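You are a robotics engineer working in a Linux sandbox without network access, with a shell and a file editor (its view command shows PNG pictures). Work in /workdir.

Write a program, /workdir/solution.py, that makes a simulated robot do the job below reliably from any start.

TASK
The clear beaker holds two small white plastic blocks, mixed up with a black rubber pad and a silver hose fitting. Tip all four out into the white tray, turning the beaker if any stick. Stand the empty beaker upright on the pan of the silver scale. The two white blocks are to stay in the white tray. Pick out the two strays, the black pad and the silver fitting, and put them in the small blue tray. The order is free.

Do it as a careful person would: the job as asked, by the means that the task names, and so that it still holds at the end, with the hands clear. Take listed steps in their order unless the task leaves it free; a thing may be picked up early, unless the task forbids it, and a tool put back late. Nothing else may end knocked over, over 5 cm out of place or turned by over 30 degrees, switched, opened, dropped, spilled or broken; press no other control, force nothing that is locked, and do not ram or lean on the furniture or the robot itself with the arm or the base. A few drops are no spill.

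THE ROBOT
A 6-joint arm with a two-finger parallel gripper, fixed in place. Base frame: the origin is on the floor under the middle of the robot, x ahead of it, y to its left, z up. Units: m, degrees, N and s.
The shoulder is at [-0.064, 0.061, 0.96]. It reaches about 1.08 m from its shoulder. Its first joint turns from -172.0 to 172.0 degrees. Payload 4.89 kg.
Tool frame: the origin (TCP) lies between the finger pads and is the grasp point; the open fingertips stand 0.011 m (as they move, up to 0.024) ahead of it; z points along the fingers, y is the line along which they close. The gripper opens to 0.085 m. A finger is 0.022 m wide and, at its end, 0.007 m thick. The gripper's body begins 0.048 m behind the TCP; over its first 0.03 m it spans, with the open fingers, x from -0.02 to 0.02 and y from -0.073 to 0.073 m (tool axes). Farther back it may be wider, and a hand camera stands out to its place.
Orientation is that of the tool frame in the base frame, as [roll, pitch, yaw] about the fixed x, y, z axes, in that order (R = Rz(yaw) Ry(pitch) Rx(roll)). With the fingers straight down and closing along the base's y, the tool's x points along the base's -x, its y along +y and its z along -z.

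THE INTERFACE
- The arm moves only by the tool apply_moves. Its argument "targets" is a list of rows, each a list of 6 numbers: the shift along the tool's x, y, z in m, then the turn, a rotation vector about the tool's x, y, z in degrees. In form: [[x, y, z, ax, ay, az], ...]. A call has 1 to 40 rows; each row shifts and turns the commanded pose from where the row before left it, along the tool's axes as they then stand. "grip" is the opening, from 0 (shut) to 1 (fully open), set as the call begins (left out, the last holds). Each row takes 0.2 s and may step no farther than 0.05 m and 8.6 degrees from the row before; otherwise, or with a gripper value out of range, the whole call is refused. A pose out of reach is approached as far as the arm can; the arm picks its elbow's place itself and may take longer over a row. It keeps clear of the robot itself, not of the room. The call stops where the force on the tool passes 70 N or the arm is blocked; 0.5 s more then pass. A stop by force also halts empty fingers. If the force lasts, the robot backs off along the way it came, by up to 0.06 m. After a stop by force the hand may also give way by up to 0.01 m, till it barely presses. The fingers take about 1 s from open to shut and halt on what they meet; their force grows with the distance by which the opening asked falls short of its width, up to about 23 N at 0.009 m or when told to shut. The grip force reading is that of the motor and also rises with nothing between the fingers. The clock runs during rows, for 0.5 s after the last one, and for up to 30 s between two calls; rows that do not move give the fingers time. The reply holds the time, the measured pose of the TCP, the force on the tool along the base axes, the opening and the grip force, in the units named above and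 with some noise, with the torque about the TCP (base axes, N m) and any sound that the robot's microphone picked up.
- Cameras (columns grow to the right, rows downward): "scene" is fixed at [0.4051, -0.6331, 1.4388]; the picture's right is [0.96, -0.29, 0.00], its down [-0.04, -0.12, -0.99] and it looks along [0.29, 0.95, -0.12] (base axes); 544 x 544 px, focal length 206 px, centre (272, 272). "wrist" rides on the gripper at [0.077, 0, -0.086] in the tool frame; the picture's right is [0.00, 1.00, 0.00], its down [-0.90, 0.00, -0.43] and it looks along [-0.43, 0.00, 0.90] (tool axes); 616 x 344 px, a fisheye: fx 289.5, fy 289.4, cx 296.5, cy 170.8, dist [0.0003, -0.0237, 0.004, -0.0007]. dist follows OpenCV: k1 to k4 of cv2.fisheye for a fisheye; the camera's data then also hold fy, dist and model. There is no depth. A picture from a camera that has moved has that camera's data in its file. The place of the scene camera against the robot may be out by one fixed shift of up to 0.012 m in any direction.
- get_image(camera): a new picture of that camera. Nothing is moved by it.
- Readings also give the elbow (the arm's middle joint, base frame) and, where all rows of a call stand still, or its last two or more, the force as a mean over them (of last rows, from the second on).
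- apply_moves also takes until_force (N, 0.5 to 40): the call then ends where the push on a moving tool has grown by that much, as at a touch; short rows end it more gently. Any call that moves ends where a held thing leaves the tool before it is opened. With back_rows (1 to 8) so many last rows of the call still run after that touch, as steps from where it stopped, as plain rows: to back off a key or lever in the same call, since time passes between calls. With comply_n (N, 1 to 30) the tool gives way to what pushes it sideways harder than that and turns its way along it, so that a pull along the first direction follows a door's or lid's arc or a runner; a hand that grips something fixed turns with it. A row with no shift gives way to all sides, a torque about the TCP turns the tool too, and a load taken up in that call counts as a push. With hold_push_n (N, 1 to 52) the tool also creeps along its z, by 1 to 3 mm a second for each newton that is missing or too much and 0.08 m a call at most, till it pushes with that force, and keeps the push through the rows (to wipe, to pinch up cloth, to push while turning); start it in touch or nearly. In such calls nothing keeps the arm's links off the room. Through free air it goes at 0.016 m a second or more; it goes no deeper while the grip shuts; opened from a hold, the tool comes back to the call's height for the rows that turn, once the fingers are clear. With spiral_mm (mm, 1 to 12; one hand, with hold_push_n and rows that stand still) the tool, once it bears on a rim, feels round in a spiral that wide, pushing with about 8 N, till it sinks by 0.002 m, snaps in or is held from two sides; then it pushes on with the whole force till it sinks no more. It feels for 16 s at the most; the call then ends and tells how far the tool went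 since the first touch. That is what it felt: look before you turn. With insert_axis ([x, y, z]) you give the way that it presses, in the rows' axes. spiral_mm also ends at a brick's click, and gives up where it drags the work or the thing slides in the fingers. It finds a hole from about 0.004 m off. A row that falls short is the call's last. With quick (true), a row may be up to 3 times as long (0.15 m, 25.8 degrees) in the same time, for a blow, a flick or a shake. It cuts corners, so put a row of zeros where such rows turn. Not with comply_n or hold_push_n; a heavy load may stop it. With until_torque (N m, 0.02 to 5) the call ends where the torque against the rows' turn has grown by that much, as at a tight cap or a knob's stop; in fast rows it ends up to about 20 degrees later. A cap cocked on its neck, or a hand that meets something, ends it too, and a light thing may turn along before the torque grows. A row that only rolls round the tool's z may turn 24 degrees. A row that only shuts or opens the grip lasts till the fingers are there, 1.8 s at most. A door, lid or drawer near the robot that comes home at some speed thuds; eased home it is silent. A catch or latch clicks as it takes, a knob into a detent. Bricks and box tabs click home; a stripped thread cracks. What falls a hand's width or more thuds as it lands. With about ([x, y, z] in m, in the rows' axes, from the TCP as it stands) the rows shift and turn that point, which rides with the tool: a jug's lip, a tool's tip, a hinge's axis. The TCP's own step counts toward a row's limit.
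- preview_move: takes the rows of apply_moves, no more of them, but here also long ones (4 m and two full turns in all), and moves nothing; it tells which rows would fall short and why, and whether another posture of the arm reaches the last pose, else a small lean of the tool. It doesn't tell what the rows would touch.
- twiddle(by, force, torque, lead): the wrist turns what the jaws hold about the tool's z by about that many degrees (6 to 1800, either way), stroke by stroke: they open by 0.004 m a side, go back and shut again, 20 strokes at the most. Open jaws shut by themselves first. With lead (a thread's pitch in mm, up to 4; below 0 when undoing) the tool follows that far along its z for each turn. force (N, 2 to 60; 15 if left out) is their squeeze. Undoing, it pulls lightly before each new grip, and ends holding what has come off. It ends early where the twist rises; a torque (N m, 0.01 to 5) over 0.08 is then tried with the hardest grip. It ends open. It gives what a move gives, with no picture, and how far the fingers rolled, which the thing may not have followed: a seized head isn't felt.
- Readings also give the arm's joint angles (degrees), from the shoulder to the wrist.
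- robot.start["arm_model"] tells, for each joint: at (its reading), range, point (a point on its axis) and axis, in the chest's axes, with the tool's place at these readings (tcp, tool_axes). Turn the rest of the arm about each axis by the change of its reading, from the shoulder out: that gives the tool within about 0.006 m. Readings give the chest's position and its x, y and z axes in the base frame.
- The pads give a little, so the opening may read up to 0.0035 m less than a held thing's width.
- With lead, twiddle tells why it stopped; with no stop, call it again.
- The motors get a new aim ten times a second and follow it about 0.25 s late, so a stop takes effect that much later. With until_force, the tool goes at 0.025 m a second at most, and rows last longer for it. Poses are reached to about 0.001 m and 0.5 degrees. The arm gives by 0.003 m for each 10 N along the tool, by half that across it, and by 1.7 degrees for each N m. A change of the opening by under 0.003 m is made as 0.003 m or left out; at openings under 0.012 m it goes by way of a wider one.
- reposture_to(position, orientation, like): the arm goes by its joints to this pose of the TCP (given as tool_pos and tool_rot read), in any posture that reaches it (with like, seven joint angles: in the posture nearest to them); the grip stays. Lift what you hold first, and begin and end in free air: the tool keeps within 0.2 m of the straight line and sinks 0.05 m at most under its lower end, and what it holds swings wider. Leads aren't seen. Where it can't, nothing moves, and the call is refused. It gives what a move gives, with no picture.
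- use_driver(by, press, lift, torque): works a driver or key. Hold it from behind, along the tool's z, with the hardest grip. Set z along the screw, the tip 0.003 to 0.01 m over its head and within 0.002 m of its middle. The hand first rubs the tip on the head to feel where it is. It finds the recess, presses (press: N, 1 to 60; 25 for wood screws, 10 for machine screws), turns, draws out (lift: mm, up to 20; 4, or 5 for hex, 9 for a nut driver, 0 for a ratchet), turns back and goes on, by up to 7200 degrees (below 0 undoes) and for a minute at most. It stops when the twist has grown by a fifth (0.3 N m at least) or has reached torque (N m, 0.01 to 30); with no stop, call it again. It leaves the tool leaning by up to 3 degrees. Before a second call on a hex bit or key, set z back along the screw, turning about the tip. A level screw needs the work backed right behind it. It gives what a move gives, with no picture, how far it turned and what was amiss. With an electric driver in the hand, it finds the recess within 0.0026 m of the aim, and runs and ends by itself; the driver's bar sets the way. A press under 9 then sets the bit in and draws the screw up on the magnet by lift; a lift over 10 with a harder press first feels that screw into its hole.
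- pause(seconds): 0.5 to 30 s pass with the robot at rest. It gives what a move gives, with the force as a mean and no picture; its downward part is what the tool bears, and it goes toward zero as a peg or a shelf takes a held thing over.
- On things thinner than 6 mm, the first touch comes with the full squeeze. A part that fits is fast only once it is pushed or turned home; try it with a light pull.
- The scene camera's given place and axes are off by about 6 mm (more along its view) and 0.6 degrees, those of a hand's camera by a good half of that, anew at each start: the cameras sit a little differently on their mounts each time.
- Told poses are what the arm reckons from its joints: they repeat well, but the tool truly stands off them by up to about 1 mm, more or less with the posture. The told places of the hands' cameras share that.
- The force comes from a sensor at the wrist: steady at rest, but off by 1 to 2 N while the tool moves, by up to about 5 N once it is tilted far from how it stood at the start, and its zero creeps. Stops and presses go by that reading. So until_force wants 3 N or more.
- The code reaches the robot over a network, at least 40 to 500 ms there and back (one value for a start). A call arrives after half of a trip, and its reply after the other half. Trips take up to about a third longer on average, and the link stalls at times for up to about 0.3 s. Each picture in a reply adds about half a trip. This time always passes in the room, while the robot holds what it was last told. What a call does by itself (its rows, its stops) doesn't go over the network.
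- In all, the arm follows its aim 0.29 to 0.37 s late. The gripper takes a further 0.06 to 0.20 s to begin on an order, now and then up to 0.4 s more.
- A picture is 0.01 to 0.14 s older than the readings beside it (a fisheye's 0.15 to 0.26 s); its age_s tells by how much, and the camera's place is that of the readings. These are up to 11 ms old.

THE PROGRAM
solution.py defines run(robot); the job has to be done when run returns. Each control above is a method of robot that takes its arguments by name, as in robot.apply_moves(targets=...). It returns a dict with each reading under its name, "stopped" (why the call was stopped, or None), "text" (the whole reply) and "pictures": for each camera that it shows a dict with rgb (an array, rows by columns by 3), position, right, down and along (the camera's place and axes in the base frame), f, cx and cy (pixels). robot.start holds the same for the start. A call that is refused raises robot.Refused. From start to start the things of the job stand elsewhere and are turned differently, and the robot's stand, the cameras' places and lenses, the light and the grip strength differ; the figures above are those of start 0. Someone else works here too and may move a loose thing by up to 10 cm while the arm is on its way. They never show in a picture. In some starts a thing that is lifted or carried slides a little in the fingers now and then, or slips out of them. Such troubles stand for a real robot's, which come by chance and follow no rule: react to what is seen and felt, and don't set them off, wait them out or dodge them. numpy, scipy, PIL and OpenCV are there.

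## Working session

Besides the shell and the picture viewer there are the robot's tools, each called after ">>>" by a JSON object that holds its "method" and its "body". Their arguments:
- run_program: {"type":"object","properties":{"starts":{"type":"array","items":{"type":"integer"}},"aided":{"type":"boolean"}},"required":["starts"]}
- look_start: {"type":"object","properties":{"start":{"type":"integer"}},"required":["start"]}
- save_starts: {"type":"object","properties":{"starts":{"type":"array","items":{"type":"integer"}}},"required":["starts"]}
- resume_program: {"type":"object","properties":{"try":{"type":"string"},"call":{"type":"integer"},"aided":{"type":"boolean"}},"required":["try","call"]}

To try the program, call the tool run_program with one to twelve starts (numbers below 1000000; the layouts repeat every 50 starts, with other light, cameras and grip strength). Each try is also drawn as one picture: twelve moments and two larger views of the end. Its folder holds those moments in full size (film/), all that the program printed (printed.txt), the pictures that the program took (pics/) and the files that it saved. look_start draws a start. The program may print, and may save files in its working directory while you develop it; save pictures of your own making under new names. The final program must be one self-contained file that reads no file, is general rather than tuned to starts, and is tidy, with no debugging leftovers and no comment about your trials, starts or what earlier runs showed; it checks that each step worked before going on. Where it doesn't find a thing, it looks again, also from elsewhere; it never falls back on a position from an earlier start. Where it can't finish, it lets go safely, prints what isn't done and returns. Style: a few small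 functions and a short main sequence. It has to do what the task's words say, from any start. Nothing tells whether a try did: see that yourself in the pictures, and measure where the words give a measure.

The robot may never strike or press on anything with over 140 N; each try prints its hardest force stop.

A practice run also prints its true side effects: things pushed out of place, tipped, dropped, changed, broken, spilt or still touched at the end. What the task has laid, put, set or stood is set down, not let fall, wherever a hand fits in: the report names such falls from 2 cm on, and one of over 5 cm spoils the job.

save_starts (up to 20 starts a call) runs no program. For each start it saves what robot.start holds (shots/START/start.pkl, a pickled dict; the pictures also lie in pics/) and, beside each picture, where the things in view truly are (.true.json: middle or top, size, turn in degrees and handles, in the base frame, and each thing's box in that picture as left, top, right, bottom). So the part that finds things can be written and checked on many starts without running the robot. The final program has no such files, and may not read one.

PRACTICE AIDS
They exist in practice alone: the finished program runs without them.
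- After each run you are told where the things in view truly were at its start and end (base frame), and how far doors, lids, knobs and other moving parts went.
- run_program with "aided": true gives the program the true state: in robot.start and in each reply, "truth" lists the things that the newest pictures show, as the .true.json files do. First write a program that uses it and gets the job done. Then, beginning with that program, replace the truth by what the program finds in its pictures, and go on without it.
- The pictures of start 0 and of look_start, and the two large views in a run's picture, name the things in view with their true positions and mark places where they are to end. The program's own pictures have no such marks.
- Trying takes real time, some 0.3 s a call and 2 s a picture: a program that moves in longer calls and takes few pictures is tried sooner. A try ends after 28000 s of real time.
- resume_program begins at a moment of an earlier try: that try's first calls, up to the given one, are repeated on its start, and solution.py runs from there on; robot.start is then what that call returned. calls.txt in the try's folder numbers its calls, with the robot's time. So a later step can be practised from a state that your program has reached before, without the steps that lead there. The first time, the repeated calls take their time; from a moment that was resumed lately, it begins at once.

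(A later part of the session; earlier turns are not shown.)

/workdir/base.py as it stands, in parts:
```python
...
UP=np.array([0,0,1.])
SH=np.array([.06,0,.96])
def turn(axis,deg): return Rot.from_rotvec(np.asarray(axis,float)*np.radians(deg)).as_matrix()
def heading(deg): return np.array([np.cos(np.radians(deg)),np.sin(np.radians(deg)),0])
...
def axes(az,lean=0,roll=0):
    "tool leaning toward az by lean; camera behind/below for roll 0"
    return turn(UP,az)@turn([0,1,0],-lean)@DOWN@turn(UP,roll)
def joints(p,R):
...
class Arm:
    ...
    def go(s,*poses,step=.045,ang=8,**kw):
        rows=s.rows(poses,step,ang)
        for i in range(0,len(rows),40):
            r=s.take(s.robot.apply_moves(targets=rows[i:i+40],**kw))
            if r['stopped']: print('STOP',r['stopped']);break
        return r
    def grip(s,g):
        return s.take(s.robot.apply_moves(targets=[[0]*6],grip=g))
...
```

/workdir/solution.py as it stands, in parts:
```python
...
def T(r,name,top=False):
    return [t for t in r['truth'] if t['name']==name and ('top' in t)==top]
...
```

View /workdir/tmp/a.jpg

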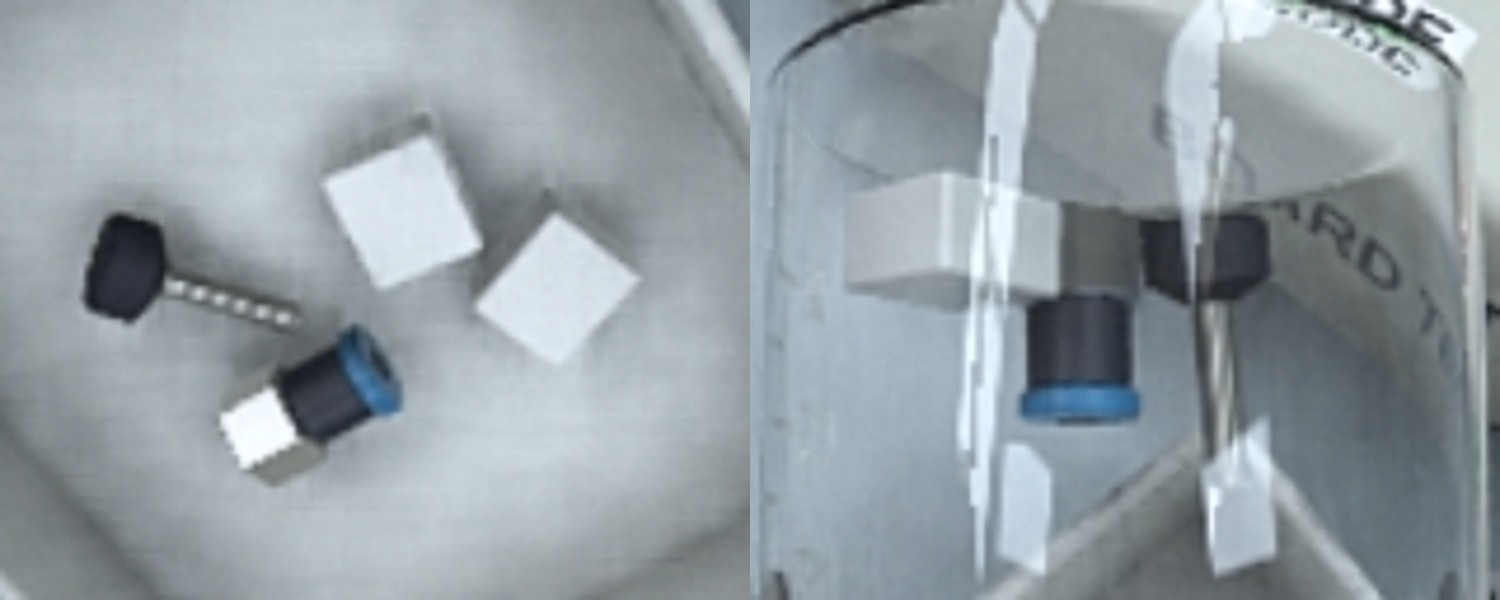

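View /workdir/tmp/b.jpg

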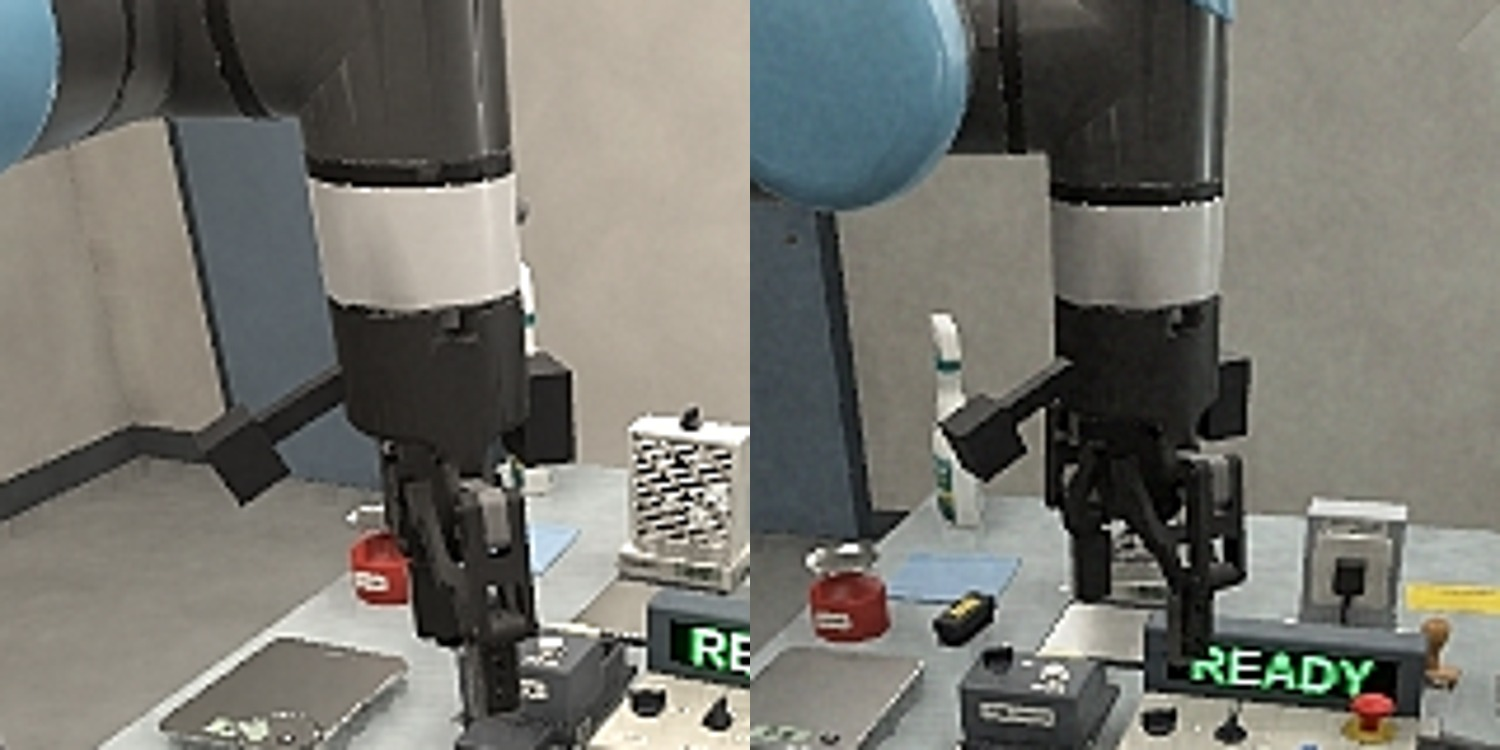

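```bash
cd /workdir
cat > exp2.py <<'E'
def run(robot):
    a=Arm(robot)
    for az in (45,):
      for r in (.33,.37,.41,.45,.5):
        B=SH+r*heading(az);B[2]=.866
        a.go((B+[0,0,.2],axes(az)))
        for d in (-100,-85,-70,-55,-40,-20,0,20,40,55,70,85):
            R=axes(az+d,55);R0=axes(az+d)
            G=B-.05*R[:,2]
            rows=a.rows([(B+[0,0,.07],R0),(G,R),(B,R)],step=1,ang=170)
            t=robot.preview_move(targets=rows)
            q,j=joints(G,R)
            print(r,d,q.round(),(j-SH).round(2),t['text'][:150].replace('\n',' '))
    print(t.keys())
    print('\n'*400)
E
cat base.py exp2.py > solution.py
```

```text
(no output)
```

>>> {"method": "run_program", "body": {"starts": [20], "aided": true}}

```text
start 20: the program ran to its end; ended at 9 s after 65 calls; force stops 0; side effects: none; picture: runs/005_start20/film.png
truly, at the start (base frame, m): lab beaker middle [0.309, 0.28, 0.847], turned 110.0 degrees; weighing tray middle [0.797, 0.019, 0.817], turned -140.0 degrees; bench scale pan top [0.489, 0.532, 0.818], turned -45.0 degrees; guide block middle [0.318, 0.271, 0.809], turned 110.0 degrees; weighing tray top [0.797, 0.019, 0.804], turned -140.0 degrees; guide block middle [0.294, 0.272, 0.809], turned 110.0 degrees; spare clamp pad middle [0.288, 0.288, 0.819], turned 110.0 degrees; spacer tray middle [0.722, -0.125, 0.807], turned -163.0 degrees; hose fitting middle [0.312, 0.295, 0.815], turned 110.0 degrees; bench scale tare button middle [0.455, 0.419, 0.819], slid to -0.0 (shut 0.0, open 0.002); print button middle [0.708, 0.364, 0.89], slid to -0.0 (shut 0.0, open 0.004); tester power switch middle [0.765, 0.267, 0.864], turned to 60.0 degrees (shut 0.0, open 60.0)
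truly, at the end (base frame, m): lab beaker middle [0.309, 0.28, 0.847], turned 110.0 degrees; weighing tray middle [0.797, 0.019, 0.817], turned -140.0 degrees; bench scale pan top [0.489, 0.532, 0.818], turned -45.0 degrees; guide block middle [0.318, 0.271, 0.809], turned 110.0 degrees; weighing tray top [0.797, 0.019, 0.804], turned -140.0 degrees; guide block middle [0.294, 0.272, 0.809], turned 110.0 degrees; spare clamp pad middle [0.288, 0.288, 0.819], turned 110.0 degrees; spacer tray middle [0.722, -0.125, 0.807], turned -163.0 degrees; hose fitting middle [0.312, 0.295, 0.815], turned 110.0 degrees; bench scale tare button middle [0.455, 0.419, 0.819], slid to -0.0 (shut 0.0, open 0.002); bench scale middle [0.477, 0.519, 0.809], turned -45.0 degrees; printer switch middle [0.672, 0.411, 0.895], turned to 60.0 degrees (shut 0.0, open 60.0); tester power switch middle [0.765, 0.267, 0.864], turned to 60.0 degrees (shut 0.0, open 60.0); label roll middle [0.754, 0.45, 0.833], turned 135.0 degrees
truly, parts that move: bench scale tare button slides from 0 (shut) to 2 (open) mm: -0 at the start, -0 to -0 on the way, -0 at the end; print button slides from 0 (shut) to 4 (open) mm: -0 at the start, -0 to -0 on the way, -0 at the end; tester power switch turns from 0 (shut) to 60 (open) degrees: 60 at the start, 60 to 60 on the way, 60 at the end; printer switch turns from 0 (shut) to 60 (open) degrees: 60 at the start, 60 to 60 on the way, 60 at the end
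162. 144.  78.] [0.05 0.34 0.06] every row is in reach
0.45 -55 [ 56.  20. 143. 194. 138.  52.] [0.03 0.29 0.02] every row is in reach
0.45 -40 [ 49.  23. 151. 220. 125.  29.] [0.03 0.24 0.  ] every row is in reach
0.45 -20 [ 31.  26. 161. 242.  95.   3.] [ 0.05  0.19 -0.01] every row is in reach
0.45 0 [  6.  27. 167. 242.  59. -25.] [ 0.08  0.14 -0.  ] would fall short: row 2, 3 (row 2: the arm would meet the robot's body; short by 0.014 m and 13.0 degrees; another posture of the arm reaches the last
0.45 20 [ -9.   5. 165. 192.  38. -63.] [0.13 0.12 0.04] would fall short: row 2, 3 (row 2: the arm would meet the robot's body; short by 0.009 m and 8.0 degrees; another posture of the arm reaches the last 
0.45 40 [ -11.   -3.  152.  141.   35. -100.] [0.2  0.1  0.09] every row is in reach
0.45 55 [  -8.    2.  141.  118.   39. -120.] [0.27 0.1  0.11] every row is in reach
0.45 70 [  -4.    9.  129.  102.   45. -135.] [0.34 0.11 0.13] every row is in reach
0.45 85 [   0.   15.  118.   91.   51. -146.] [0.4  0.13 0.14] every row is in reach
0.5 -100 [ 55.  27. 105. 105. 140. 123.] [0.17 0.48 0.12] every row is in reach
0.5 -85 [ 57.  23. 117. 130. 144. 102.] [0.12 0.42 0.09] every row is in reach
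0.5 -70 [ 57.  22. 128. 161. 144.  76.] [0.08 0.37 0.05] every row is in reach
0.5 -55 [ 54.  24. 136. 192. 138.  50.] [0.07 0.33 0.02] every row is in reach
0.5 -40 [ 49.  25. 144. 215. 124.  29.] [0.07 0.28 0.  ] every row is in reach
0.5 -20 [ 34.  25. 153. 233.  97.   5.] [ 0.09  0.22 -0.01] every row is in reach
0.5 0 [ 14.  24. 158. 233.  65. -19.] [ 0.12  0.17 -0.  ] every row is in reach
0.5 20 [  1.  16. 156. 204.  42. -50.] [0.17 0.14 0.02] every row is in reach
0.5 40 [ -3.   7. 147. 157.  35. -87.] [0.23 0.12 0.07] every row is in reach
0.5 55 [  -2.    9.  135.  127.   37. -111.] [0.3  0.12 0.1 ] every row is in reach
0.5 70 [   0.   14.  123.  106.   42. -129.] [0.37 0.14 0.12] every row is in reach
0.5 85 [   4.   20.  111.   92.   48. -142.] [0.43 0.16 0.14] every row is in reach
dict_keys(['stopped', 'text', 'every row is in reach', 'truth', 'pictures'])
```

```bash
cd /workdir; grep -v '^$' runs/005_start20/printed.txt | head -40 | sed 's/every row is in reach/OK/; s/would fall short: //; s/another posture.*//' | cut -c1-150
```

```text
0.33 -100 [ 60.  10. 129. 108. 138. 129.] [0.05 0.36 0.12] OK
0.33 -85 [ 63.   6. 139. 127. 143. 111.] [0.01 0.3  0.1 ] OK
0.33 -70 [ 64.   5. 149. 156. 145.  88.] [-0.03  0.24  0.07] OK
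0.33 -55 [ 61.  11. 159. 194. 141.  59.] [-0.05  0.2   0.03] row 2, 3 (row 2: the arm would meet the robot's body; short by 0.035 m and 33.0 degrees; 
0.33 -40 [ 52.  24. 168. 236. 127.  32.] [-0.05  0.16  0.  ] row 2, 3 (row 2: the arm would meet the robot's body; short by 0.03 m and 28.0 degrees; 
0.33 -20 [  -7. -148.  172.   74.   64.  -20.] [-0.05  0.14 -0.  ] row 2, 3 (row 2: the arm would meet the robot's body; short by 0.031 m and 30.0 deg
0.33 0 [ -45. -120.  163.   43.   35.  -90.] [-0.01  0.13  0.07] row 2, 3 (row 2: the arm would meet the robot's body; short by 0.032 m and 30.0 degre
0.33 20 [ -83.  -90.  157.   17.   64. -160.] [0.12 0.08 0.15] row 2, 3 (row 2: the arm would meet the robot's body; short by 0.026 m and 25.0 degrees
0.33 40 [ -40.  -35.  157.   83.   48. -141.] [0.15 0.05 0.14] row 2, 3 (row 2: the arm would meet the robot's body; short by 0.01 m and 9.0 degrees; 
0.33 55 [ -30.  -17.  149.   90.   51. -145.] [0.21 0.03 0.14] OK
0.33 70 [ -21.   -5.  141.   90.   55. -151.] [0.27 0.04 0.14] OK
0.33 85 [ -13.    3.  132.   86.   60. -156.] [0.32 0.06 0.15] OK
0.37 -100 [ 58.  14. 123. 108. 139. 127.] [0.08 0.38 0.12] OK
0.37 -85 [ 61.  10. 134. 129. 144. 108.] [0.03 0.33 0.1 ] OK
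0.37 -70 [ 61.  10. 145. 160. 145.  84.] [-0.    0.28  0.06] OK
0.37 -55 [ 59.  14. 154. 196. 140.  56.] [-0.02  0.23  0.03] OK
0.37 -40 [ 51.  22. 162. 229. 126.  31.] [-0.02  0.19  0.  ] row 2, 3 (row 2: the arm would meet the robot's body; short by 0.015 m and 14.0 degrees; 
0.37 -20 [ 21.  64. 176. 295.  87.  -2.] [-0.01  0.14 -0.01] row 2, 3 (row 2: the arm would meet the robot's body; short by 0.025 m and 24.0 degrees; 
0.37 0 [ -45. -120.  163.   43.   35.  -90.] [0.02 0.16 0.07] row 2, 3 (row 2: the arm would meet the robot's body; short by 0.027 m and 26.0 degrees;
0.37 20 [ -38.  -63.  166.   86.   37. -112.] [0.09 0.1  0.1 ] row 2, 3 (row 2: the arm would meet the robot's body; short by 0.023 m and 22.0 degrees
0.37 40 [ -28.  -24.  157.  103.   41. -127.] [0.16 0.06 0.12] row 3 (row 3: the arm would meet the robot's body; short by 0.024 m and 0.0 degrees; no
0.37 55 [ -21.  -10.  147.  100.   46. -137.] [0.23 0.06 0.13] OK
0.37 70 [ -14.   -1.  137.   94.   51. -145.] [0.29 0.06 0.14] OK
0.37 85 [  -8.    7.  127.   88.   57. -153.] [0.35 0.09 0.15] OK
0.41 -100 [ 57.  18. 118. 108. 139. 126.] [0.11 0.41 0.12] OK
0.41 -85 [ 59.  14. 129. 130. 144. 106.] [0.06 0.36 0.1 ] OK
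0.41 -70 [ 60.  14. 140. 161. 145.  81.] [0.02 0.31 0.06] OK
0.41 -55 [ 57.  17. 149. 195. 139.  54.] [0.01 0.26 0.03] OK
0.41 -40 [ 50.  22. 157. 224. 125.  30.] [0.01 0.22 0.  ] OK
0.41 -20 [ 27.  32. 168. 254.  92.   1.] [ 0.02  0.16 -0.01] row 2, 3 (row 2: the arm would meet the robot's body; short by 0.018 m and 17.0 degrees; 
0.41 0 [ -7.  77. 180. 299.  50. -36.] [0.05 0.13 0.01] row 2, 3 (row 2: the arm would meet the robot's body; short by 0.021 m and 20.0 degrees; 
0.41 20 [-20. -21. 170. 156.  35. -82.] [0.1  0.11 0.06] row 2, 3 (row 2: the arm would meet the robot's body; short by 0.017 m and 16.0 degrees; 
0.41 40 [ -18.  -13.  155.  124.   37. -113.] [0.18 0.08 0.1 ] OK
0.41 55 [ -14.   -4.  144.  110.   42. -128.] [0.25 0.08 0.12] OK
0.41 70 [  -9.    4.  133.   99.   47. -140.] [0.31 0.09 0.14] OK
0.41 85 [  -4.   11.  123.   90.   54. -149.] [0.37 0.11 0.14] OK
0.45 -100 [ 56.  22. 112. 107. 140. 124.] [0.13 0.44 0.12] OK
0.45 -85 [ 58.  18. 124. 131. 144. 104.] [0.08 0.39 0.09] OK
0.45 -70 [ 58.  18. 135. 162. 144.  78.] [0.05 0.34 0.06] OK
0.45 -55 [ 56.  20. 143. 194. 138.  52.] [0.03 0.29 0.02] OK
```

```bash
cd /workdir
cat > exp3.py <<'E'
LOG=[];KNOWN={}
def note(r,tag):
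    for t in r.get('truth',[]):
        if t['name'] in('lab beaker','weighing tray','spacer tray','bench scale pan') and not(t['name']=='weighing tray' and 'top' in t):
            p=np.array(t.get('centre',t.get('top')))
            old=KNOWN.get(t['name'])
            if old is not None and np.linalg.norm(old[0]-p)>.004 and not(t['name']=='lab beaker' and HELD[0]): print('MOVED',t['name'],old[0],old[1],'->',p,t['yaw'],'seen at',tag)
            KNOWN[t['name']]=(p,t['yaw'],t.get('tilt'))
HELD=[False]
def look(a,tag):
    r=a.robot.get_image(camera='wrist');note(r,tag)
    LOG.append(dict(tag=tag,pic=r['pictures']['wrist'],truth=r['truth'],p=a.p,R=a.R,width=a.r['width'],t=a.r['t']));return r
az=lambda p:np.degrees(np.arctan2(p[1],p[0]-.06))
rad=lambda p:np.hypot(p[1],p[0]-.06)
def at(p,z): return np.array([p[0],p[1],z])
def slant(p):
    for d in range(-15,-101,-5):
        if rad(p-.248*heading(az(p)+d))>=.335: break
    return az(p)+d
def above(a,name,z,tag,ahead=.04,yaw=0):
    p=KNOWN[name][0];h=az(p)+yaw
    q=at(p,z)+ahead*heading(h)
    lim=np.sqrt(.8**2-(z+.242-.96)**2)+.1
    lean=0
    if rad(q)>lim:
        lean=min(35,np.degrees((rad(q)-lim)/.4));q=q-(rad(q)-lim)*.6*heading(az(p))
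    a.go((q,axes(h,lean)));look(a,tag)
def run(robot):
    try: job(robot)
    finally: pickle.dump(LOG,open('log.pkl','wb'))
def job(robot):
    a=Arm(robot);note(robot.start,'start')
    LOG.append(dict(tag='start',pic=robot.start['pictures']['wrist'],truth=robot.start['truth'],p=a.p,R=a.R,width=.085,t=0))
    fan=[-75,-50,-25,0,25,50,75]
    if az(a.p)>0: fan=fan[::-1]
    for h in fan:
        h0=az(a.p);n=int(abs(h-h0)/15)+1
        a.go(*[(at(SH+.45*heading(k),1.2),axes(k,5)) for k in np.linspace(h0,h,n+1)[1:]]);look(a,'fan')
    h0=az(a.p);h=az(KNOWN['lab beaker'][0])
    a.go(*[(at(SH+.45*heading(k),1.2),axes(k,5)) for k in np.linspace(h0,h,6)[1:]])
    above(a,'lab beaker',1.03,'beaker_hi',0)
    for i in range(3):
        B=KNOWN['lab beaker'][0];g=slant(B)
        a.go((at(B,.95),axes(g)));look(a,'beaker_lo')
        if np.linalg.norm(KNOWN['lab beaker'][0]-B)<.004: break
    R=axes(g,55);G=at(B,.866)-.004*heading(g)
    a.go((G-.05*heading(g)+[0,0,.06],axes(g,30)),(G-.05*R[:,2],R));look(a,'pre')
    a.go((G,R),step=.02);r=a.grip(0);look(a,'shut');HELD[0]=True
    print('width',r['width'],r['finger_force'],'beaker',B,'r',round(rad(B),2),'d',g-az(B))
    a.go((G+[0,0,.06],R),step=.02);look(a,'lift')
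    lipT=R.T@(at(B,.895)+.035*heading(g)-G);cT=R.T@(B-G)
    def inhand(tag):
        b=KNOWN['lab beaker'];print('  inhand',tag,((a.R.T@(b[0]-a.p)-cT)*1000).round(),'tilt',b[2],'w',a.r['width'])
    inhand('lift')
    def pose(W,th,e,z,side=0):
        Q=axes(e,55-th)
        return at(W,z)-.012*heading(e)+side*heading(e+90)-Q@lipT,Q
    W=KNOWN['weighing tray'][0]
    a.go(pose(W,0,slant(W),.96),step=.03)
    for i in range(3):
        W=KNOWN['weighing tray'][0];e=az(W)-105
        if i==0: a.go(pose(W,28,slant(W),.96),pose(W,55,(e+slant(W))/2,.95))
        a.go(pose(W,55,e,.94));look(a,'tray_held');inhand('55')
        if np.linalg.norm(KNOWN['weighing tray'][0]-W)<.004: break
    lipz=lambda th:max(.865+.095*np.cos(np.radians(th)),.827,.827+(th-125)*.0018)
    a.go(*[pose(W,th,e,lipz(th),-.012) for th in (70,80,90,100)],ang=5);look(a,'pour100');inhand('100')
    a.go(*[pose(W,th,e,lipz(th),np.interp(th,[105,125],[-.012,.012])) for th in range(105,136,5)],ang=1.5);look(a,'pour135');inhand('135')
    a.go(pose(W,130,e,.87),pose(W,105,e,.9),pose(W,80,e,.93),pose(W,55,e,.97));look(a,'tray_after');inhand('back')
    S=KNOWN['bench scale pan'][0]
    for i in range(3):
        S=KNOWN['bench scale pan'][0];s=slant(S)
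        a.go((at(S,1.0)-.03*heading(s),axes(s,0)));look(a,'scale_held')
        if np.linalg.norm(KNOWN['bench scale pan'][0]-S)<.004: break
    inhand('scale')
    Q=axes(s,55);P=at(S,.866+.018)-.004*heading(s)
    a.go((P+[0,0,.06],Q),(P+[0,0,.012],Q));look(a,'scale_low');inhand('low')
    r=a.go((P-[0,0,.012],Q),until_force=5,step=.003);print('touch',round(a.p[2]-P[2],4))
    r=a.grip(1);a.go((a.p-.06*Q[:,2],Q),(a.p-.06*Q[:,2]+[0,0,.08],axes(s,30)))
    above(a,'lab beaker',1.03,'beaker_scale',0);HELD[0]=False
    print('beaker off pan centre',KNOWN['lab beaker'][0]-KNOWN['bench scale pan'][0])
    above(a,'weighing tray',1.02,'tray_hi',.02)
    above(a,'weighing tray',.92,'tray_lo',.035)
    above(a,'weighing tray',.90,'tray_lo',.035,-80)
    r=LOG[-1]
    W,yw,_=KNOWN['weighing tray']
    for t in LOG[-1]['truth']:
        if t['name'] in('guide block','spare clamp pad','hose fitting'):
            d=np.array(t['centre'])-W;print('   ',t['name'],(turn(UP,-yw)@d*1000).round()[:2],t['centre'][2],t['tilt'],'along e',round(d@heading(e)*1000))
    above(a,'spacer tray',.95,'blue',0)
    above(a,'spacer tray',.89,'blue',0)
    print('\n'*600)
E
cat base.py exp3.py > solution.py
```

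```text
(no output)
```

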